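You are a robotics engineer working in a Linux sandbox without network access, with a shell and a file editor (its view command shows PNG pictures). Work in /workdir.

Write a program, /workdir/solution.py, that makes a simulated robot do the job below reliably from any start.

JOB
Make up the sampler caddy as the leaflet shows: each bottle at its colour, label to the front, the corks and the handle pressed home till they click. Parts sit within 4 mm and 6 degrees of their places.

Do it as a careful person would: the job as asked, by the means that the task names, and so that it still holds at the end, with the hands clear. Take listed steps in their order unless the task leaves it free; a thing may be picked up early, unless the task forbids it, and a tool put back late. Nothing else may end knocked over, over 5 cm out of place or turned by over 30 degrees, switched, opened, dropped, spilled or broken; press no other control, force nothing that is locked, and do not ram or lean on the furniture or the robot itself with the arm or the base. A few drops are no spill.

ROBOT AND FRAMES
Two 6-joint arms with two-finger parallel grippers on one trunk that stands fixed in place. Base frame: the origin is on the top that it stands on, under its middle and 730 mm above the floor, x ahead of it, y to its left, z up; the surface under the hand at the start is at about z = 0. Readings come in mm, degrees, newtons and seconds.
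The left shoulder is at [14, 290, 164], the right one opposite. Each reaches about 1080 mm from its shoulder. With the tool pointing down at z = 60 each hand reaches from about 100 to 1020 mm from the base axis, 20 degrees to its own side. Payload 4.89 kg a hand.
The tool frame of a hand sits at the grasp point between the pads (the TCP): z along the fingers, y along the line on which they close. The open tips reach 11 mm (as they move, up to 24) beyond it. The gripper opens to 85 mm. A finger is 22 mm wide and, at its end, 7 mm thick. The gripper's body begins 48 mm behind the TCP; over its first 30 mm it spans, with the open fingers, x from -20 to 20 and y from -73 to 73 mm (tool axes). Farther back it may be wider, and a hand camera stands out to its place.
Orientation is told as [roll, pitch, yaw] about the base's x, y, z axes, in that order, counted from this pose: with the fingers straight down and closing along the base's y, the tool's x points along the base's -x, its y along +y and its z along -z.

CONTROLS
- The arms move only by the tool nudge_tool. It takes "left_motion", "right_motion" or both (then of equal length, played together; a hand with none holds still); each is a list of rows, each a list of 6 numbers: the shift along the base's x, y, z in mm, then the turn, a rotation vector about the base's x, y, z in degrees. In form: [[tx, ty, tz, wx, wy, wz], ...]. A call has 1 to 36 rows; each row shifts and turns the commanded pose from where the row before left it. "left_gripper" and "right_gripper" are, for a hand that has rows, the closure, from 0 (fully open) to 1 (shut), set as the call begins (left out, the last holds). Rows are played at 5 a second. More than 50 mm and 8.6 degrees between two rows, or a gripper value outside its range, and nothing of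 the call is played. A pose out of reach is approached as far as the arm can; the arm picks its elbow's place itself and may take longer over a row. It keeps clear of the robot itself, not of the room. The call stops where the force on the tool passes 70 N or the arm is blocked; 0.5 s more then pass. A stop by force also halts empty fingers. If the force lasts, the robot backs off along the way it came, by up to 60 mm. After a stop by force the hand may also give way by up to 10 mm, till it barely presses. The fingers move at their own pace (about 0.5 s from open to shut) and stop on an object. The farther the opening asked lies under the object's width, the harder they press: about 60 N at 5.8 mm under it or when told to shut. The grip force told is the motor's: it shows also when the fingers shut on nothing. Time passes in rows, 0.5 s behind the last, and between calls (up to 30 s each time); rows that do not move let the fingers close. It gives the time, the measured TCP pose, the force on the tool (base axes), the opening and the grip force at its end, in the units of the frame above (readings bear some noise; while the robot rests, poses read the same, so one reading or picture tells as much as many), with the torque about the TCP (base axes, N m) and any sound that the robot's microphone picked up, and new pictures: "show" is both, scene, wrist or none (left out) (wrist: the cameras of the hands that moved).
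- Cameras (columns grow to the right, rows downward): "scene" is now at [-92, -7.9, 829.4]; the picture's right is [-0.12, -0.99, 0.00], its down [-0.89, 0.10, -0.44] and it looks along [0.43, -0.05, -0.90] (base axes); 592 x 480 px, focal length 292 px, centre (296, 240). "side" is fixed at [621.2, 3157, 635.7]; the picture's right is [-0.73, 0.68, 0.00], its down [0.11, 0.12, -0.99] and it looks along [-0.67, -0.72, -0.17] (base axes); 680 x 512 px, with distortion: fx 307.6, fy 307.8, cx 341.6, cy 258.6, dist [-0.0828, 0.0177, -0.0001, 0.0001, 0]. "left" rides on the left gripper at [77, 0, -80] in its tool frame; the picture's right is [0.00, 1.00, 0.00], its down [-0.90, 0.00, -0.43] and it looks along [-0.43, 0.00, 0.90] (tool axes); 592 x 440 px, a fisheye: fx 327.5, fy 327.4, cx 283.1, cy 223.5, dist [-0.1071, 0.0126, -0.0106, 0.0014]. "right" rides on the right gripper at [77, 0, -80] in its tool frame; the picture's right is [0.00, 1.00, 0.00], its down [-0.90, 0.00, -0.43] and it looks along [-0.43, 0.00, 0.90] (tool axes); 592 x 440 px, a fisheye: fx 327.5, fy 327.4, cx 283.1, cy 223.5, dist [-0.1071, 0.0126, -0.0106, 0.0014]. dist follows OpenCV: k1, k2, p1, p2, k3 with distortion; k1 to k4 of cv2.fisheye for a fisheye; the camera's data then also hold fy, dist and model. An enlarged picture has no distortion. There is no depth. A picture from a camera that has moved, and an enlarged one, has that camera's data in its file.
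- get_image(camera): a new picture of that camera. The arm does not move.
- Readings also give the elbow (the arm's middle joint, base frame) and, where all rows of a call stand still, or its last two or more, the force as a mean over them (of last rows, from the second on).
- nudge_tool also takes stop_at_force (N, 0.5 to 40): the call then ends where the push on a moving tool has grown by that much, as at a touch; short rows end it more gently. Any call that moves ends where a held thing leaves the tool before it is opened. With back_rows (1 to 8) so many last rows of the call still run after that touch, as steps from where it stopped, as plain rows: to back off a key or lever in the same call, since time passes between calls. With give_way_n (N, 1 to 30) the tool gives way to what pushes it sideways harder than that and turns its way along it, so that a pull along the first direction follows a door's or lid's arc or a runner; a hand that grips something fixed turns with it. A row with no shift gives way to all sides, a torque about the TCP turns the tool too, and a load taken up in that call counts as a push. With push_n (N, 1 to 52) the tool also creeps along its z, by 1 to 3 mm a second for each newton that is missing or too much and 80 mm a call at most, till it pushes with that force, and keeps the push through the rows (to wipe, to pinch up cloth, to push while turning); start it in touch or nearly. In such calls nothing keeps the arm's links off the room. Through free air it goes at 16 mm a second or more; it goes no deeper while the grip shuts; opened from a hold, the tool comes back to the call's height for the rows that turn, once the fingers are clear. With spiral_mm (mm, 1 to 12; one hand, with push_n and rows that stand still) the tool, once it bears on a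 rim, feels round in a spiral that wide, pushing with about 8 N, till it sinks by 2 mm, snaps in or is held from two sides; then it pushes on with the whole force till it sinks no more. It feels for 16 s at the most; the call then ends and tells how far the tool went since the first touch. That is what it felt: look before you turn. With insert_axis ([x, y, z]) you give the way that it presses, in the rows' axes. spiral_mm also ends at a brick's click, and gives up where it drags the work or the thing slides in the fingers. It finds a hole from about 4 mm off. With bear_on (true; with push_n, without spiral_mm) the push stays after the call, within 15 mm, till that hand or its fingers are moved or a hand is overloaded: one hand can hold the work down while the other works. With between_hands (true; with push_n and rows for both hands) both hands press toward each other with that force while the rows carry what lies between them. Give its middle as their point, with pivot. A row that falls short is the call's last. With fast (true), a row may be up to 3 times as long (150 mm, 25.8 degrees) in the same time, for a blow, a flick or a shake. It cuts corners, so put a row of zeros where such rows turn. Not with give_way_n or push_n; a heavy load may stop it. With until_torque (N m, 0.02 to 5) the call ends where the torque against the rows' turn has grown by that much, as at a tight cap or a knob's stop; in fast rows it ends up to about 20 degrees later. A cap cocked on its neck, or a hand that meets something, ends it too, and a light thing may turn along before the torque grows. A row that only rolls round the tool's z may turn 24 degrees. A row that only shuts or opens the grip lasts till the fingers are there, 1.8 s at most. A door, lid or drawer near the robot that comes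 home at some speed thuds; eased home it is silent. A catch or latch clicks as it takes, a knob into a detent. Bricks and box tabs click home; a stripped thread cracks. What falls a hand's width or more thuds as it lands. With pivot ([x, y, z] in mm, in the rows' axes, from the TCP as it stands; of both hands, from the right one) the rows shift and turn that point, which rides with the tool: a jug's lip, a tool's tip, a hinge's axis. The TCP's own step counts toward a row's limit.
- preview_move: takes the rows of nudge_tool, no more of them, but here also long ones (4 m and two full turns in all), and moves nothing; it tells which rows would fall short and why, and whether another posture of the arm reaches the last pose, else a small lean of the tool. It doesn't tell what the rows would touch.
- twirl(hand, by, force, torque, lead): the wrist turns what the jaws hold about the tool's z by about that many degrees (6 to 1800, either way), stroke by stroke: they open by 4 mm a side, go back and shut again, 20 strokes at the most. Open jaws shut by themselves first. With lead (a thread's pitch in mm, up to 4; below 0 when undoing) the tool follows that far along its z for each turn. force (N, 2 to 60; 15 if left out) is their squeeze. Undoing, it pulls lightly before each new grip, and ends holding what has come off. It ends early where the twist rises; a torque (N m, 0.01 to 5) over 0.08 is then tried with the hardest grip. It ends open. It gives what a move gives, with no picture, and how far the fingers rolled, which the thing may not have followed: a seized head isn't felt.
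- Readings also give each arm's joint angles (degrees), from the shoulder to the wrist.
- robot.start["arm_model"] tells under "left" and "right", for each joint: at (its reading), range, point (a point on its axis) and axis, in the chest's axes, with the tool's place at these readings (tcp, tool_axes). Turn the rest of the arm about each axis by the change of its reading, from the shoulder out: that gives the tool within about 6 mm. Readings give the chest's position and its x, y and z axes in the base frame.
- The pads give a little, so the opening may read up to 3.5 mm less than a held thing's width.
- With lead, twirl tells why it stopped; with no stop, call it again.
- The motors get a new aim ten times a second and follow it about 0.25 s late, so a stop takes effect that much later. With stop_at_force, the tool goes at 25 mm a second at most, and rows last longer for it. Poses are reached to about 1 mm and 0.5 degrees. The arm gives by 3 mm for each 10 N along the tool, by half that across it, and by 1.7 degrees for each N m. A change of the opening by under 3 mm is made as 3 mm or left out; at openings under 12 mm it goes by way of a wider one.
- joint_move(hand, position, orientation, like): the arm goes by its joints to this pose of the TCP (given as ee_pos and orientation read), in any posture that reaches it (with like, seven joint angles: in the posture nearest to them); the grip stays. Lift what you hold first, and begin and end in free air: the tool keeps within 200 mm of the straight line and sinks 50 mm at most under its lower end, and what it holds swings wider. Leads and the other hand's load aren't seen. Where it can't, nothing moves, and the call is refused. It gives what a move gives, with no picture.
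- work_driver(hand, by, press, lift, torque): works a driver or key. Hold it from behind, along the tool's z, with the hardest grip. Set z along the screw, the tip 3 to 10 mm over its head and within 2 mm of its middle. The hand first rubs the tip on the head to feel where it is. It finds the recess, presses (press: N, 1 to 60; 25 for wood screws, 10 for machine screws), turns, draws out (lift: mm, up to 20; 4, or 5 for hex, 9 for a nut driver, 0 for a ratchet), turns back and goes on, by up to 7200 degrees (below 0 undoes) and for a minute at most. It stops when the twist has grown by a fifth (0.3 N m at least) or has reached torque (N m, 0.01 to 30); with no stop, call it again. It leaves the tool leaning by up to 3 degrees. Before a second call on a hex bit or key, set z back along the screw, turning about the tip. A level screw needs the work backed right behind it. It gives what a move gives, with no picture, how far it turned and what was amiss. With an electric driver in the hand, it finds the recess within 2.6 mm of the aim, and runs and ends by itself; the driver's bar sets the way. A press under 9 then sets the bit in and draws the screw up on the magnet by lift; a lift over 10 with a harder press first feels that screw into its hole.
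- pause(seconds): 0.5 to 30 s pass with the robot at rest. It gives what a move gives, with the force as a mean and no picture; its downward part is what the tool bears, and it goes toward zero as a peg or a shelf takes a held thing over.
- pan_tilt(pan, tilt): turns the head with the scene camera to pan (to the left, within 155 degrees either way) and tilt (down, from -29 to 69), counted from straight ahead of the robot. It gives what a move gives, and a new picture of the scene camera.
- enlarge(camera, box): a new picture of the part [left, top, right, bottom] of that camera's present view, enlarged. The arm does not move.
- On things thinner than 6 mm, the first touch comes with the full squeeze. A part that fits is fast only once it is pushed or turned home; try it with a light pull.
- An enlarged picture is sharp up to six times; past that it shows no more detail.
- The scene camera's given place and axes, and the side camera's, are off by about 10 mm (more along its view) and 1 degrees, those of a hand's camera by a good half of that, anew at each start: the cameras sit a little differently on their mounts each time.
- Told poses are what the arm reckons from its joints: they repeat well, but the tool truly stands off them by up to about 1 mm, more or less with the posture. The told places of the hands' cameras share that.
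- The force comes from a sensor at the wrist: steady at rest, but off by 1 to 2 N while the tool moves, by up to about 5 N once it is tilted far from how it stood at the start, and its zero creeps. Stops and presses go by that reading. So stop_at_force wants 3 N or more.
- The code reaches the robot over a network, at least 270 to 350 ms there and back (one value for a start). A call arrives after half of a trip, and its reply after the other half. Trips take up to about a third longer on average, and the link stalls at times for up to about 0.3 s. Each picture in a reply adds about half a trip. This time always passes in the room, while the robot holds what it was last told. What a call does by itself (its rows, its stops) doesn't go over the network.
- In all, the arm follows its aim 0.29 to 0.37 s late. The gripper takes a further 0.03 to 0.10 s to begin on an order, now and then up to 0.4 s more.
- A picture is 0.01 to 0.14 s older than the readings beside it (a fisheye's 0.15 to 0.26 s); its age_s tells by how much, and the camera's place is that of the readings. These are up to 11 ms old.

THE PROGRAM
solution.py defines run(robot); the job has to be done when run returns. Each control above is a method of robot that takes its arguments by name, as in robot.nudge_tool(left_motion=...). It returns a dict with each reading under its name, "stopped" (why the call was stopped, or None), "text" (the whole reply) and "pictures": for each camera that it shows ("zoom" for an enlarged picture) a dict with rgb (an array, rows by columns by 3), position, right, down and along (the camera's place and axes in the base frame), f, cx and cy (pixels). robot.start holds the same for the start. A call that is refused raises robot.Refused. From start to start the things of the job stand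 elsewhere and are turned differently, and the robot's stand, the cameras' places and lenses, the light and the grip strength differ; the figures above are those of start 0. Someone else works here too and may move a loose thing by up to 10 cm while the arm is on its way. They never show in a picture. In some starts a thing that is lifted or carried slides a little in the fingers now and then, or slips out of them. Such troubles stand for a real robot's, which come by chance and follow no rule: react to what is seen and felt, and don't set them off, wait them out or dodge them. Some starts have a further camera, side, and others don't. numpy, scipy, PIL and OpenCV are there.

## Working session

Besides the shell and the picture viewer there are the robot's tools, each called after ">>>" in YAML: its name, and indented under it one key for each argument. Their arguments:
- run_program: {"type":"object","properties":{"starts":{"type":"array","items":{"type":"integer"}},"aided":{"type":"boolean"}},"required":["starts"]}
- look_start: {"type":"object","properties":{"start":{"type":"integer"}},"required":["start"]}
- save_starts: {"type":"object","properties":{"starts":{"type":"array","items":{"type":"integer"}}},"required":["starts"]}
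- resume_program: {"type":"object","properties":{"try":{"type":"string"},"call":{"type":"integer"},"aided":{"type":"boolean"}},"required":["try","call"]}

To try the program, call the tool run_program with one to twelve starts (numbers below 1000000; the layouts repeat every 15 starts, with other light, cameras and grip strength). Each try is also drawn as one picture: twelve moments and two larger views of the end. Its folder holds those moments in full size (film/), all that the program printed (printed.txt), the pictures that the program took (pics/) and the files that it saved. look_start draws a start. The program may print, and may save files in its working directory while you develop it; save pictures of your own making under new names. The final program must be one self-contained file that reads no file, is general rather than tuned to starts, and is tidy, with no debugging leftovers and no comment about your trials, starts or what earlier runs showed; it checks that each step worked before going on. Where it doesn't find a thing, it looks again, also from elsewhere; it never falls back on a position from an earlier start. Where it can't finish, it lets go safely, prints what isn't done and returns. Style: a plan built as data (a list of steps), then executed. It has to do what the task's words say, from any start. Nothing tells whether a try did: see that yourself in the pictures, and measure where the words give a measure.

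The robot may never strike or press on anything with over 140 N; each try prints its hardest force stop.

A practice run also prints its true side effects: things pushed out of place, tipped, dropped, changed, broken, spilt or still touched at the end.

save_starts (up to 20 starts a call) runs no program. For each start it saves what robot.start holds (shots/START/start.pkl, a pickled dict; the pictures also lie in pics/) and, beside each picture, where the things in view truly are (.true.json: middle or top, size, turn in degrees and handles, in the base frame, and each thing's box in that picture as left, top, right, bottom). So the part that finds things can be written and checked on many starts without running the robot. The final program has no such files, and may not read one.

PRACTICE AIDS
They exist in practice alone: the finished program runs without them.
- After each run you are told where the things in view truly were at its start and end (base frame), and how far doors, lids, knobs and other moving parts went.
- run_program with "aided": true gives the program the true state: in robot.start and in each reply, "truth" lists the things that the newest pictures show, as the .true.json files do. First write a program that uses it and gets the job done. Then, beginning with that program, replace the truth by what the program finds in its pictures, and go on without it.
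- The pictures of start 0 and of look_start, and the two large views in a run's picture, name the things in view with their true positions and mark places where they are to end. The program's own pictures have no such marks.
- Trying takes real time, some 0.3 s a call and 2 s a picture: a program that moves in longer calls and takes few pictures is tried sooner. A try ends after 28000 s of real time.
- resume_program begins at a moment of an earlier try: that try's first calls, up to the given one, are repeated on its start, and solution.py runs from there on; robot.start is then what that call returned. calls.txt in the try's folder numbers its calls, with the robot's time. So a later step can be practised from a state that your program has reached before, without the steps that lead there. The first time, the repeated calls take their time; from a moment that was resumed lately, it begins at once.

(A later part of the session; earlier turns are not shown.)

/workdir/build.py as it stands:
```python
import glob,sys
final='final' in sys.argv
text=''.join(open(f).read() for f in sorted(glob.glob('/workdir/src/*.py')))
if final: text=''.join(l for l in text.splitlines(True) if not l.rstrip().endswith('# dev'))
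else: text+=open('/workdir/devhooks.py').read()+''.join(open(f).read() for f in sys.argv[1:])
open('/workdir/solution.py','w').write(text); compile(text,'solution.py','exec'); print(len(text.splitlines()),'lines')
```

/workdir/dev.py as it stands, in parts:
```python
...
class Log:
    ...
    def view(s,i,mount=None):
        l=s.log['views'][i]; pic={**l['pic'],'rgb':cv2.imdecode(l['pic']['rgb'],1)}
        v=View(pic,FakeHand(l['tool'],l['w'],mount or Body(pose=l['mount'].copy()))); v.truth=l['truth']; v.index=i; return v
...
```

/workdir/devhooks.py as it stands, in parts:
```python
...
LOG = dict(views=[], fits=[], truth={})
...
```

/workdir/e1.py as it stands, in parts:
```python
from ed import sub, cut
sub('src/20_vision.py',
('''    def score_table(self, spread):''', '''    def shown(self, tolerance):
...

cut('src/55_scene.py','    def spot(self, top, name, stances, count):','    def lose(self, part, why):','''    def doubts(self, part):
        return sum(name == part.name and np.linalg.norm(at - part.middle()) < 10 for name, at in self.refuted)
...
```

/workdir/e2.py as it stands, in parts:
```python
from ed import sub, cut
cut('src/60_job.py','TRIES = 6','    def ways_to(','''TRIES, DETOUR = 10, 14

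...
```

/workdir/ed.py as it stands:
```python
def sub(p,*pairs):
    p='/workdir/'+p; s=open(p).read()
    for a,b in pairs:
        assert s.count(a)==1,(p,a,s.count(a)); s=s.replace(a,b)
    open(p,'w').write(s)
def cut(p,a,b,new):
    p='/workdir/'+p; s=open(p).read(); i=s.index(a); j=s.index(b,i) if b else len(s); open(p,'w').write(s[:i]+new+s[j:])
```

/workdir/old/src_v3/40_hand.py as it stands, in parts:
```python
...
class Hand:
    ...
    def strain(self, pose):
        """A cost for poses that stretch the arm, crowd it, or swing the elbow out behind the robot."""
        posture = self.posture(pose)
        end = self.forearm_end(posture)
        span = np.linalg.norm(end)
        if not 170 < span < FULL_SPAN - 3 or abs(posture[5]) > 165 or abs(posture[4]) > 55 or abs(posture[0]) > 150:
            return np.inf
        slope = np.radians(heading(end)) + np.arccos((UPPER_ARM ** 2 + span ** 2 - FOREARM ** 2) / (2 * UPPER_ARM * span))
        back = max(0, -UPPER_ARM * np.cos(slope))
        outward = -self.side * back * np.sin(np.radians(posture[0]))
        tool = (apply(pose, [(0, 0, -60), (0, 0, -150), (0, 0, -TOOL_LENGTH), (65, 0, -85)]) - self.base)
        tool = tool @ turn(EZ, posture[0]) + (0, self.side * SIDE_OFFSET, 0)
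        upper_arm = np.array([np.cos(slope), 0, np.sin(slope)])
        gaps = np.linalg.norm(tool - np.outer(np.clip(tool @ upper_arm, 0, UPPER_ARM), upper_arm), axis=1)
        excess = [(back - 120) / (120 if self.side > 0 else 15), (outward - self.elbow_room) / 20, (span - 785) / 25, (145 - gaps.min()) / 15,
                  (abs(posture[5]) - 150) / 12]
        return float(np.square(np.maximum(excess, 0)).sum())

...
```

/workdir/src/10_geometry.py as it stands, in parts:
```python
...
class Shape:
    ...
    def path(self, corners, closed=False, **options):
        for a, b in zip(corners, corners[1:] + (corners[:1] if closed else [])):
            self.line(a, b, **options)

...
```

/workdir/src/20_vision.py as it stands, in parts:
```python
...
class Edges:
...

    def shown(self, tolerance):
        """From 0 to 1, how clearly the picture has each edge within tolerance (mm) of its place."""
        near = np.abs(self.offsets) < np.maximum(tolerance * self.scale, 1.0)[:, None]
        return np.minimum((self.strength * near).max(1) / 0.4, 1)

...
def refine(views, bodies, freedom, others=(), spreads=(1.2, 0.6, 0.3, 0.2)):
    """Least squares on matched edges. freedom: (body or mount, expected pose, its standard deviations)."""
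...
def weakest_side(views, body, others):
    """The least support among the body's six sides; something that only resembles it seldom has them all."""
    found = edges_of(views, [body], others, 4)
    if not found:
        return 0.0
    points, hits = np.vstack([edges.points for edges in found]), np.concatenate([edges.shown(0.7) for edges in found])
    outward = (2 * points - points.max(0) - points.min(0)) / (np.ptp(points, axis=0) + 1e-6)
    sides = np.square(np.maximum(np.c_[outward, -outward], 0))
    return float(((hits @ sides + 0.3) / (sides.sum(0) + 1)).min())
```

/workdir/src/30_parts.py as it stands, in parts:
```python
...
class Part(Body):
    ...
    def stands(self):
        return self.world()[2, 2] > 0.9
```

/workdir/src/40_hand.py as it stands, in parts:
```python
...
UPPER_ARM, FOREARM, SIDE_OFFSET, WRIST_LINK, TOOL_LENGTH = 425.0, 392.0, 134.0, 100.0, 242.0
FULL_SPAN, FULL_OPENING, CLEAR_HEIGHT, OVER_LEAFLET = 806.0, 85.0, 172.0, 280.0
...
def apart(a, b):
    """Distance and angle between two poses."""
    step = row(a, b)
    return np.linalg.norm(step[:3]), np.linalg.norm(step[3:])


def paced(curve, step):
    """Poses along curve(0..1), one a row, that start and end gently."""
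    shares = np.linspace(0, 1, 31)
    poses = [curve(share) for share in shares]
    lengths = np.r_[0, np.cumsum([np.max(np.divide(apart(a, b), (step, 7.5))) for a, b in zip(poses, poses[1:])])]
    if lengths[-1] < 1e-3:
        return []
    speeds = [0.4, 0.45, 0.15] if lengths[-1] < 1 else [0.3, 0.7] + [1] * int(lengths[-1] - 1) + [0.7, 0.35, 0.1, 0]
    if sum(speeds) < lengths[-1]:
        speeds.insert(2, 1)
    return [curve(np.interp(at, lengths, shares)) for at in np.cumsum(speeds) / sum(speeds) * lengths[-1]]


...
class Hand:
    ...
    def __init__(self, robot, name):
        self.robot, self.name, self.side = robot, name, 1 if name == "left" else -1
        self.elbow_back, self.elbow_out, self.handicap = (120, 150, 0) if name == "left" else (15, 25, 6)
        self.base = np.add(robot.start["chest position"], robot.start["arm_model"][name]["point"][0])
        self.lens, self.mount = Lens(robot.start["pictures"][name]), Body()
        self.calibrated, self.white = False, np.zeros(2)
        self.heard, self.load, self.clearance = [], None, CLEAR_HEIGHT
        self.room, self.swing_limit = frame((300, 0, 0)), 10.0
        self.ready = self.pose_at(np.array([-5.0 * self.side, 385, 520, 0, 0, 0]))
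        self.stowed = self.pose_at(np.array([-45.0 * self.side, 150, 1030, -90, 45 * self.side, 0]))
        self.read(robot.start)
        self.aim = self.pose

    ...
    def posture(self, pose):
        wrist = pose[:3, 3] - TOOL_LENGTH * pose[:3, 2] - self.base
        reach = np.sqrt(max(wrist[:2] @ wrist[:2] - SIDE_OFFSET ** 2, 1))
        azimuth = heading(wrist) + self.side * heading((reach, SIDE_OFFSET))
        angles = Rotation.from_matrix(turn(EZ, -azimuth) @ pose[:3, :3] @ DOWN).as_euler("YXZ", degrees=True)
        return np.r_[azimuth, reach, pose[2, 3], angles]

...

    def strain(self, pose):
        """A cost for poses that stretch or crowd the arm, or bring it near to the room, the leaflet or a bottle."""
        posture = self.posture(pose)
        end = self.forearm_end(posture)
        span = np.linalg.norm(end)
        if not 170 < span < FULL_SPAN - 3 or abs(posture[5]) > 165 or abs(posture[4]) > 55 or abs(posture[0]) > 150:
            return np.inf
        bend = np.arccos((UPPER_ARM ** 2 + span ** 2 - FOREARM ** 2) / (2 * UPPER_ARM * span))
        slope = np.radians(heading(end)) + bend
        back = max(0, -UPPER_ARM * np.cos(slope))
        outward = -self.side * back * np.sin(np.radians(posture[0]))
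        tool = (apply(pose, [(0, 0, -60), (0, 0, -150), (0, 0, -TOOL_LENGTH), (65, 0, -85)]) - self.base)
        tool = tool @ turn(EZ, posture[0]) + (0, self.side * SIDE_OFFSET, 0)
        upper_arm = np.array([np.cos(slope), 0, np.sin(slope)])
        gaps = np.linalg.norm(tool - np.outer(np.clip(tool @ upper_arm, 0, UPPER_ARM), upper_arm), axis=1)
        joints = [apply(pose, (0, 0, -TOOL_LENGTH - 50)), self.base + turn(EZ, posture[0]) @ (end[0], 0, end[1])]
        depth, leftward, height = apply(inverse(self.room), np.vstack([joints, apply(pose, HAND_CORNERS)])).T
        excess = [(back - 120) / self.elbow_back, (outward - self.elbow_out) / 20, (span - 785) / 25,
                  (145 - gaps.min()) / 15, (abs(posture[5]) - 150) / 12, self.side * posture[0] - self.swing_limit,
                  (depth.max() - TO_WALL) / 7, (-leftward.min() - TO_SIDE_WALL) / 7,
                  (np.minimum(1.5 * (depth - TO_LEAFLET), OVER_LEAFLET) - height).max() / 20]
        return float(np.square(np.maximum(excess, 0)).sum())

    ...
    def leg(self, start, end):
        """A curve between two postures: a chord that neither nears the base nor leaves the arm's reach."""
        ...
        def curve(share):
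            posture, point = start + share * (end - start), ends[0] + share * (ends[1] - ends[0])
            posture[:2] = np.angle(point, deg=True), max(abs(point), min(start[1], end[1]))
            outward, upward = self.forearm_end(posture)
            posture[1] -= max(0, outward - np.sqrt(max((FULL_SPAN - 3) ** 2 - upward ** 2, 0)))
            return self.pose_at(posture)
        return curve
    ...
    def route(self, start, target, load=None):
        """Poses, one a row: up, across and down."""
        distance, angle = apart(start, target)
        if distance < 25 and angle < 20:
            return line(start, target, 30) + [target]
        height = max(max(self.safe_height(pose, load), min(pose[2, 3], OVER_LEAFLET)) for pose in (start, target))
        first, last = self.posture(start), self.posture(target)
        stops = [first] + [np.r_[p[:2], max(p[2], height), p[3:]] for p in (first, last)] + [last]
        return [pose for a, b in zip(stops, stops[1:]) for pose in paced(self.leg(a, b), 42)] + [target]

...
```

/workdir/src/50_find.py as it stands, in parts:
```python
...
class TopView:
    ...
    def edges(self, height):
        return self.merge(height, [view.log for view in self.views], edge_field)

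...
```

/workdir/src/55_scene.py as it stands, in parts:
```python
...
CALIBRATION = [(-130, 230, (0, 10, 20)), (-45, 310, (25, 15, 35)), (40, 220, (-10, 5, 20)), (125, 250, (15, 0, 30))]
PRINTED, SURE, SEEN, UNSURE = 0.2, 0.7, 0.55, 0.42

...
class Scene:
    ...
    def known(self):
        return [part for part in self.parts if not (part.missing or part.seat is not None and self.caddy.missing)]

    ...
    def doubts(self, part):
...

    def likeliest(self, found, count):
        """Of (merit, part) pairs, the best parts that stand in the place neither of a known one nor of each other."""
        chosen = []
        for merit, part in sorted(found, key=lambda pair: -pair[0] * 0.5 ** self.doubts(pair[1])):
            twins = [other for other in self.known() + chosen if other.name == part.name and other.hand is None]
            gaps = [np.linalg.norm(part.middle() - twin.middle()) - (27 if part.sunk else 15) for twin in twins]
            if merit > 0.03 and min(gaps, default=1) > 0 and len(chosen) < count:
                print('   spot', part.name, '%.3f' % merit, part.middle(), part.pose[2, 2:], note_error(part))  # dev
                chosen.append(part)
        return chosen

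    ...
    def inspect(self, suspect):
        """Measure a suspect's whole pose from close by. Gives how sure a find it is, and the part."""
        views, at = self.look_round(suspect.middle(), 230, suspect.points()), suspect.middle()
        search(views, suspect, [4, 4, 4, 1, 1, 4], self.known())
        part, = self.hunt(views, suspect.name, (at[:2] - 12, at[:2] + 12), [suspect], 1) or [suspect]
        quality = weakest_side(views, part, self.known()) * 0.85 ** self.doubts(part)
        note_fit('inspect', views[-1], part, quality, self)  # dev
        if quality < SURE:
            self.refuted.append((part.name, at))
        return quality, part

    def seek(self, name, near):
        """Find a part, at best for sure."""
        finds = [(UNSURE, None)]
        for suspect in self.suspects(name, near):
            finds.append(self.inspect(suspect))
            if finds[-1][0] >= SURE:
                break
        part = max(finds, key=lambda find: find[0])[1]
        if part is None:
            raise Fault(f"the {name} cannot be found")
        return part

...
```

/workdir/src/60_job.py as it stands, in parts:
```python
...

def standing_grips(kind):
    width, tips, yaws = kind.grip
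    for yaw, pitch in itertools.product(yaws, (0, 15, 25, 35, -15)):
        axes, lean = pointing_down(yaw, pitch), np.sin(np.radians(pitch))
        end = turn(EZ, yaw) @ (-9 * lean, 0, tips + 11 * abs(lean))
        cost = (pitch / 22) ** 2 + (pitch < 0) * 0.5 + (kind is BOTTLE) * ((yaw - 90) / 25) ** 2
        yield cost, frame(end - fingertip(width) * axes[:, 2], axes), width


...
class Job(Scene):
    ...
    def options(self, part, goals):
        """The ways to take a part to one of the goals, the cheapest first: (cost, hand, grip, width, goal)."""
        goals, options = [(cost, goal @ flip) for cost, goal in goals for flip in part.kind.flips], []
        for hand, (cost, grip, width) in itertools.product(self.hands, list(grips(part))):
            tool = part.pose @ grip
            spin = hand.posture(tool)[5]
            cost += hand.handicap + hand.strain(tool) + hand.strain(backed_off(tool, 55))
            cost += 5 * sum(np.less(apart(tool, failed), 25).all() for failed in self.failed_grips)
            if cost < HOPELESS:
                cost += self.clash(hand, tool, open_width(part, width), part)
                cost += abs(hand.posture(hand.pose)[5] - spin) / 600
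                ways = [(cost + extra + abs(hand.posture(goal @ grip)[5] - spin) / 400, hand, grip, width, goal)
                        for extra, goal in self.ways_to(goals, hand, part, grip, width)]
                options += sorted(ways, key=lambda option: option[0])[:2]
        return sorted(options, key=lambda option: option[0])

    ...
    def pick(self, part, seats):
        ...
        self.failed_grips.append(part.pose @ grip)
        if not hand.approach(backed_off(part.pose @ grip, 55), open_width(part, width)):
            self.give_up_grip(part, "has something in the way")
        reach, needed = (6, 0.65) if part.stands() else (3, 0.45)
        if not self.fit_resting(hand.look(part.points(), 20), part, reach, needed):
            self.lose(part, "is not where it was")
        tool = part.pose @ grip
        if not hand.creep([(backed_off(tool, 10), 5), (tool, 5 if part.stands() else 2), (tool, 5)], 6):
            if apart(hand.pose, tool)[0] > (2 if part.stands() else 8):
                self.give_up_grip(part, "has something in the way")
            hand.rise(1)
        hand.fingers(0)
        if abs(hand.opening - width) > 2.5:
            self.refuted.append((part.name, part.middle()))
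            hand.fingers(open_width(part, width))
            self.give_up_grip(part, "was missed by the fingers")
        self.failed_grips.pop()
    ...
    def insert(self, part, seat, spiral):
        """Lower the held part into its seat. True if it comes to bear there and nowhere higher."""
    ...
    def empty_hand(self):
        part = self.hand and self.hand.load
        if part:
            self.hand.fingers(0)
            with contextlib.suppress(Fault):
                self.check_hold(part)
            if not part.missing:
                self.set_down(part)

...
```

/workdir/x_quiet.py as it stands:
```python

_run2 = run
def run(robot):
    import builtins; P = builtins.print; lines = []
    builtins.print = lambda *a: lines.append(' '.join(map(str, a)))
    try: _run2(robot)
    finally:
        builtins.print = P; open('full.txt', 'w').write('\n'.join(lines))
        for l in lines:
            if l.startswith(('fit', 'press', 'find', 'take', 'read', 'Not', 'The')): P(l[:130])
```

View /workdir/runs/017_start56/film.png

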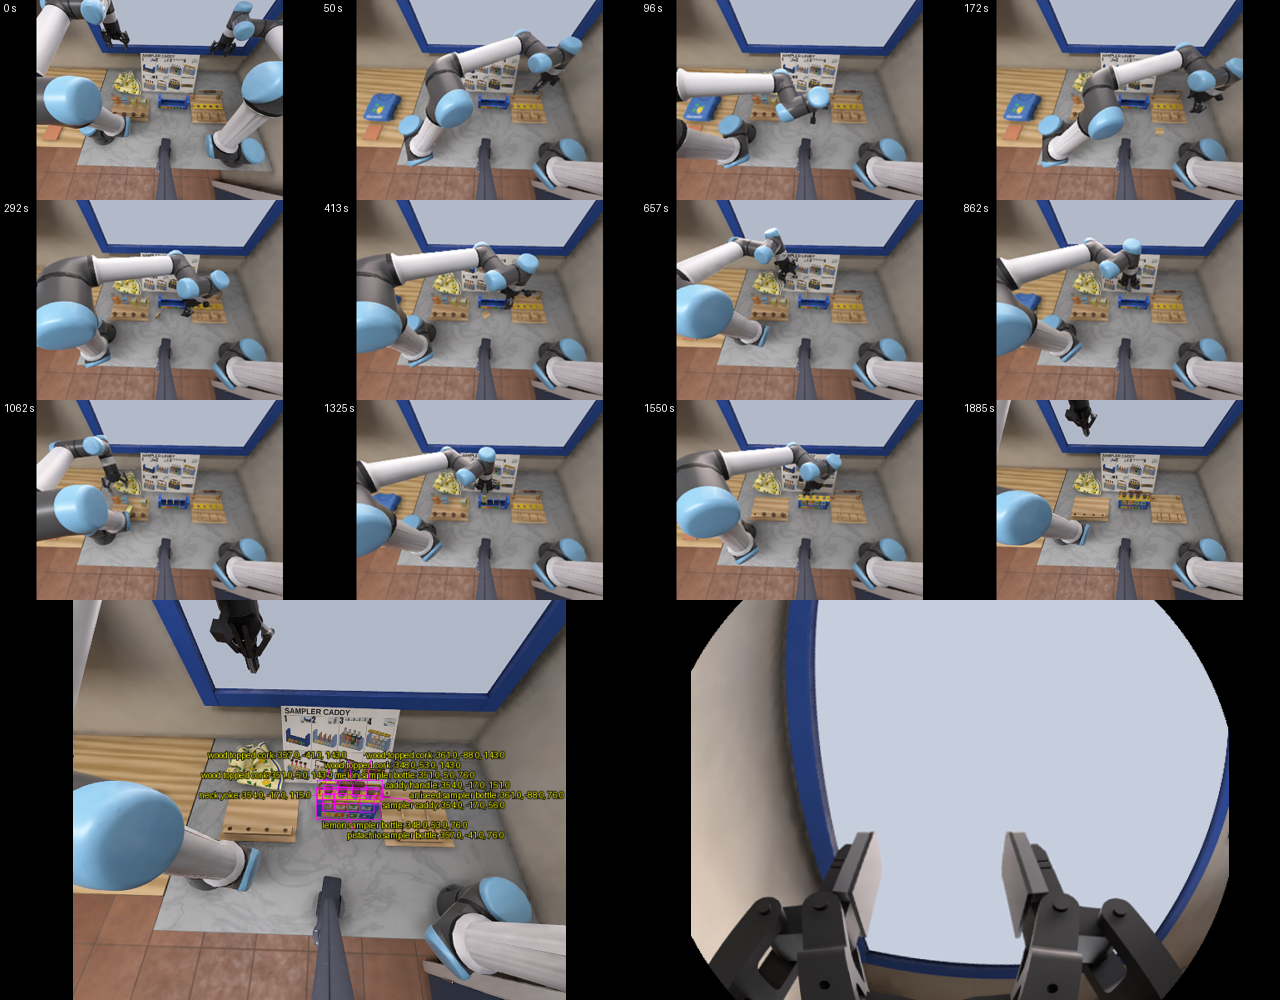

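```bash
cd /workdir && python3 -c "
from dev import *
L=Log('016_start66'); print(min(c['right_elbow'][1] for c in L.log['calls']))
import glob
for r in sorted(glob.glob('runs/01[67]_*')):
    L=Log(r[5:]); e=np.array([c['left_elbow'] for c in L.log['calls']]); f=np.array([c['right_elbow'] for c in L.log['calls']]); print(r[5:],e[:,0].min(),e[:,1].max(),f[:,0].min(),f[:,1].min(),[(k,v) for k,v in L.log['calls'][-1].items() if k.startswith('hardest')])
"
cat > /tmp/p4.py <<'EOF'
import sys; sys.path.insert(0,'/workdir')
from ed import *
sub('src/40_hand.py',
('''(120, 150, 0) if name == "left" else (15, 25, 6)''','''(120, 180, 0) if name == "left" else (15, 55, 6)'''),
('''        outward = -self.side * back * np.sin(np.radians(posture[0]))
''','''        if back > self.most_back(posture[0]):
            return np.inf
'''),
('''(outward - self.elbow_out) / 20, (span - 785) / 25,
                  (145 - gaps.min()) / 15, (abs''','''(span - 785) / 25, (145 - gaps.min()) / 15,
                  (abs'''),
('''    def strain(self, pose):
''','''    def most_back(self, azimuth):
        """How far the elbow may lie behind the shoulder before it nears what is beside the robot."""
        return min(self.elbow_out / max(-self.side * np.sin(np.radians(azimuth)), 0.01), UPPER_ARM)

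    def strain(self, pose):
'''),
('''            posture[1] -= max(0, outward - np.sqrt(max((FULL_SPAN - 3) ** 2 - upward ** 2, 0)))
''','''            back = self.most_back(posture[0])
            nearest = other_side(FOREARM, upward - other_side(UPPER_ARM, back)) - back
            posture[1] += np.clip(outward, nearest, other_side(FULL_SPAN - 3, upward)) - outward
'''),
('''        reach = np.sqrt(max(wrist[:2] @ wrist[:2] - SIDE_OFFSET ** 2, 1))
''','''        reach = other_side(np.linalg.norm(wrist[:2]), SIDE_OFFSET)
'''),
('''paced(self.leg(a, b), 42)] + [target]''','''paced(self.leg(a, b), 42)] or [target]'''),
('''def paced(curve, step):
''','''def other_side(hypotenuse, side):
    return np.sqrt(max(hypotenuse ** 2 - side ** 2, 1))


def paced(curve, step):
'''))
sub('src/20_vision.py',
('''    def shown(self, tolerance):''','''    def shown(self, tolerance, faint=0.0, clear=0.4):'''),
('''        return np.minimum((self.strength * near).max(1) / 0.4, 1)''','''        return np.interp((self.strength * near).max(1), (faint, clear), (0, 1))'''),
('''    points, hits = np.vstack([edges.points for edges in found]), np.concatenate([edges.shown(0.7) for edges in found])
''','''    points = np.vstack([edges.points for edges in found])
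    hits = np.concatenate([edges.shown(0.7, 0.27, 0.48) for edges in found])
'''))
sub('src/55_scene.py',
('0.2, 0.7, 0.55, 0.42','0.2, 0.68, 0.55, 0.5'),
('''        for merit, part in sorted(found, key=lambda pair: -pair[0] * 0.5 ** self.doubts(pair[1])):''','''        for merit, part in sorted(found, key=lambda pair: -pair[0] * 0.7 ** self.doubts(pair[1])):'''),
('''        quality = weakest_side(views, part, self.known()) * 0.85 ** self.doubts(part)
''','''        freedom = [(view.slack, np.eye(4), [0.7, 0.7, 0.3, 0.03, 0.03, 0.03]) for view in views]
        refine(views, [part], freedom + [(part, part.pose, [1, 1, 0.5] + [60 / part.kind.lever] * 3)], self.known())
        quality = weakest_side(views, part, self.known()) * 0.9 ** self.doubts(part)
'''),
('''            finds.append(self.inspect(suspect))
''','''            with contextlib.suppress(Fault):
                finds.append(self.inspect(suspect))
'''))
sub('src/60_job.py',
('''            cost += 5 * sum(np.less(apart(tool, failed), 25).all() for failed in self.failed_grips)
''','''            cost += sum(resemblance(tool, failed) for failed in self.failed_grips)
'''),
('''def standing_grips(kind):
''','''def resemblance(tool, failed):
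    """A cost for a grip that closes along the same line as one that has failed, more if it leans alike too."""
    distance, angle = apart(tool, failed)
    return (distance < 45 and abs(tool[:3, 1] @ failed[:3, 1]) > 0.93) * (3 + 3 * (angle < 25))


def standing_grips(kind):
'''),
('(2 if part.stands() else 8)','(2 if part.stands() else 4)'))
EOF
python3 /tmp/p4.py && python3 build.py x_quiet.py && timeout 500 python3 g2.py | cut -c1-170 | sed -n '1p;7,9p'
```

```text
-444.2
016_start16 -187.7 537.0 26.1 -444.0 []
016_start18 -298.1 544.0 28.0 -442.9 []
016_start23 -158.1 603.0 27.9 -441.9 []
016_start29 -217.1 545.9 27.0 -443.1 []
016_start57 -265.1 537.9 27.9 -442.0 []
016_start58 -248.9 537.0 28.0 -443.1 []
016_start62 -223.0 543.1 26.1 -444.1 []
016_start64 -168.0 538.0 27.1 -442.8 []
016_start66 -170.1 602.0 17.9 -444.2 []
016_start67 -276.9 558.9 26.9 -442.9 []
017_start46 -223.0 543.0 21.1 -448.2 []
017_start48 -296.1 557.9 -19.0 -447.1 []
017_start49 -236.2 583.0 -70.8 -460.9 []
017_start51 -252.0 569.2 -53.1 -445.1 []
017_start53 -318.1 592.0 29.0 -442.0 []
017_start56 -240.0 591.1 13.0 -518.9 [('hardest press of base, trunk or arm so far', '96 N')]
1950 lines
0 14 [301. -40.] -0 lim 90 div 0.3 div 0.1 div 0.7 lem 3.5 mel 0.6 pis 0.2 ani 3.5 yok 0.1 cor 0.1 cor 0.6 cor 0.1 cor 0.5 han 1.1
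6 14 [204. -21.] 17 lim 9 div 0.3 div 0.1 div 0.4 lem 4.1 mel 7.7R pis 0.5 ani 6.0 yok 0.1 cor 0.5 cor 2.7 cor 0.0 cor 1.0 han 0.1
7 14 [243.   1.] 3 lim 90 div 0.6 div 0.3 div 0.5 lem 5.1 mel 1.4 pis 0.4 ani 4.5 yok 0.2 cor 0.7 cor 2.5 cor 0.2 cor 1.5 han 0.3
8 14 [215. -26.] 14 lim 13 div 0.4 div 0.2 div 0.5 lem 3.6 mel 2.9 pis 0.4 ani 6.4 yok 0.2 cor 0.5 cor 2.7 cor 0.0 cor 1.2 han 0.2
```

```bash
cd /workdir && python3 - <<'EOF'
from ed import *
sub('src/55_scene.py',
('''        chosen = []
        for merit, part in sorted(found, key=lambda pair: -pair[0] * 0.7 ** self.doubts(pair[1])):''','''        chosen, discount = [], 0.7 if count > 1 else 1
        for merit, part in sorted(found, key=lambda pair: -pair[0] * discount ** self.doubts(pair[1])):'''))
sub('x_quiet.py',('''P(l[:130])
''','''P(l[:130])
        for k, v in LOG['calls'][-1].items():
            if k.startswith('hardest'): P(k, v)
'''))
EOF
python3 build.py x_quiet.py; cp -r src old/src_v6
```

```text
1952 lines
```

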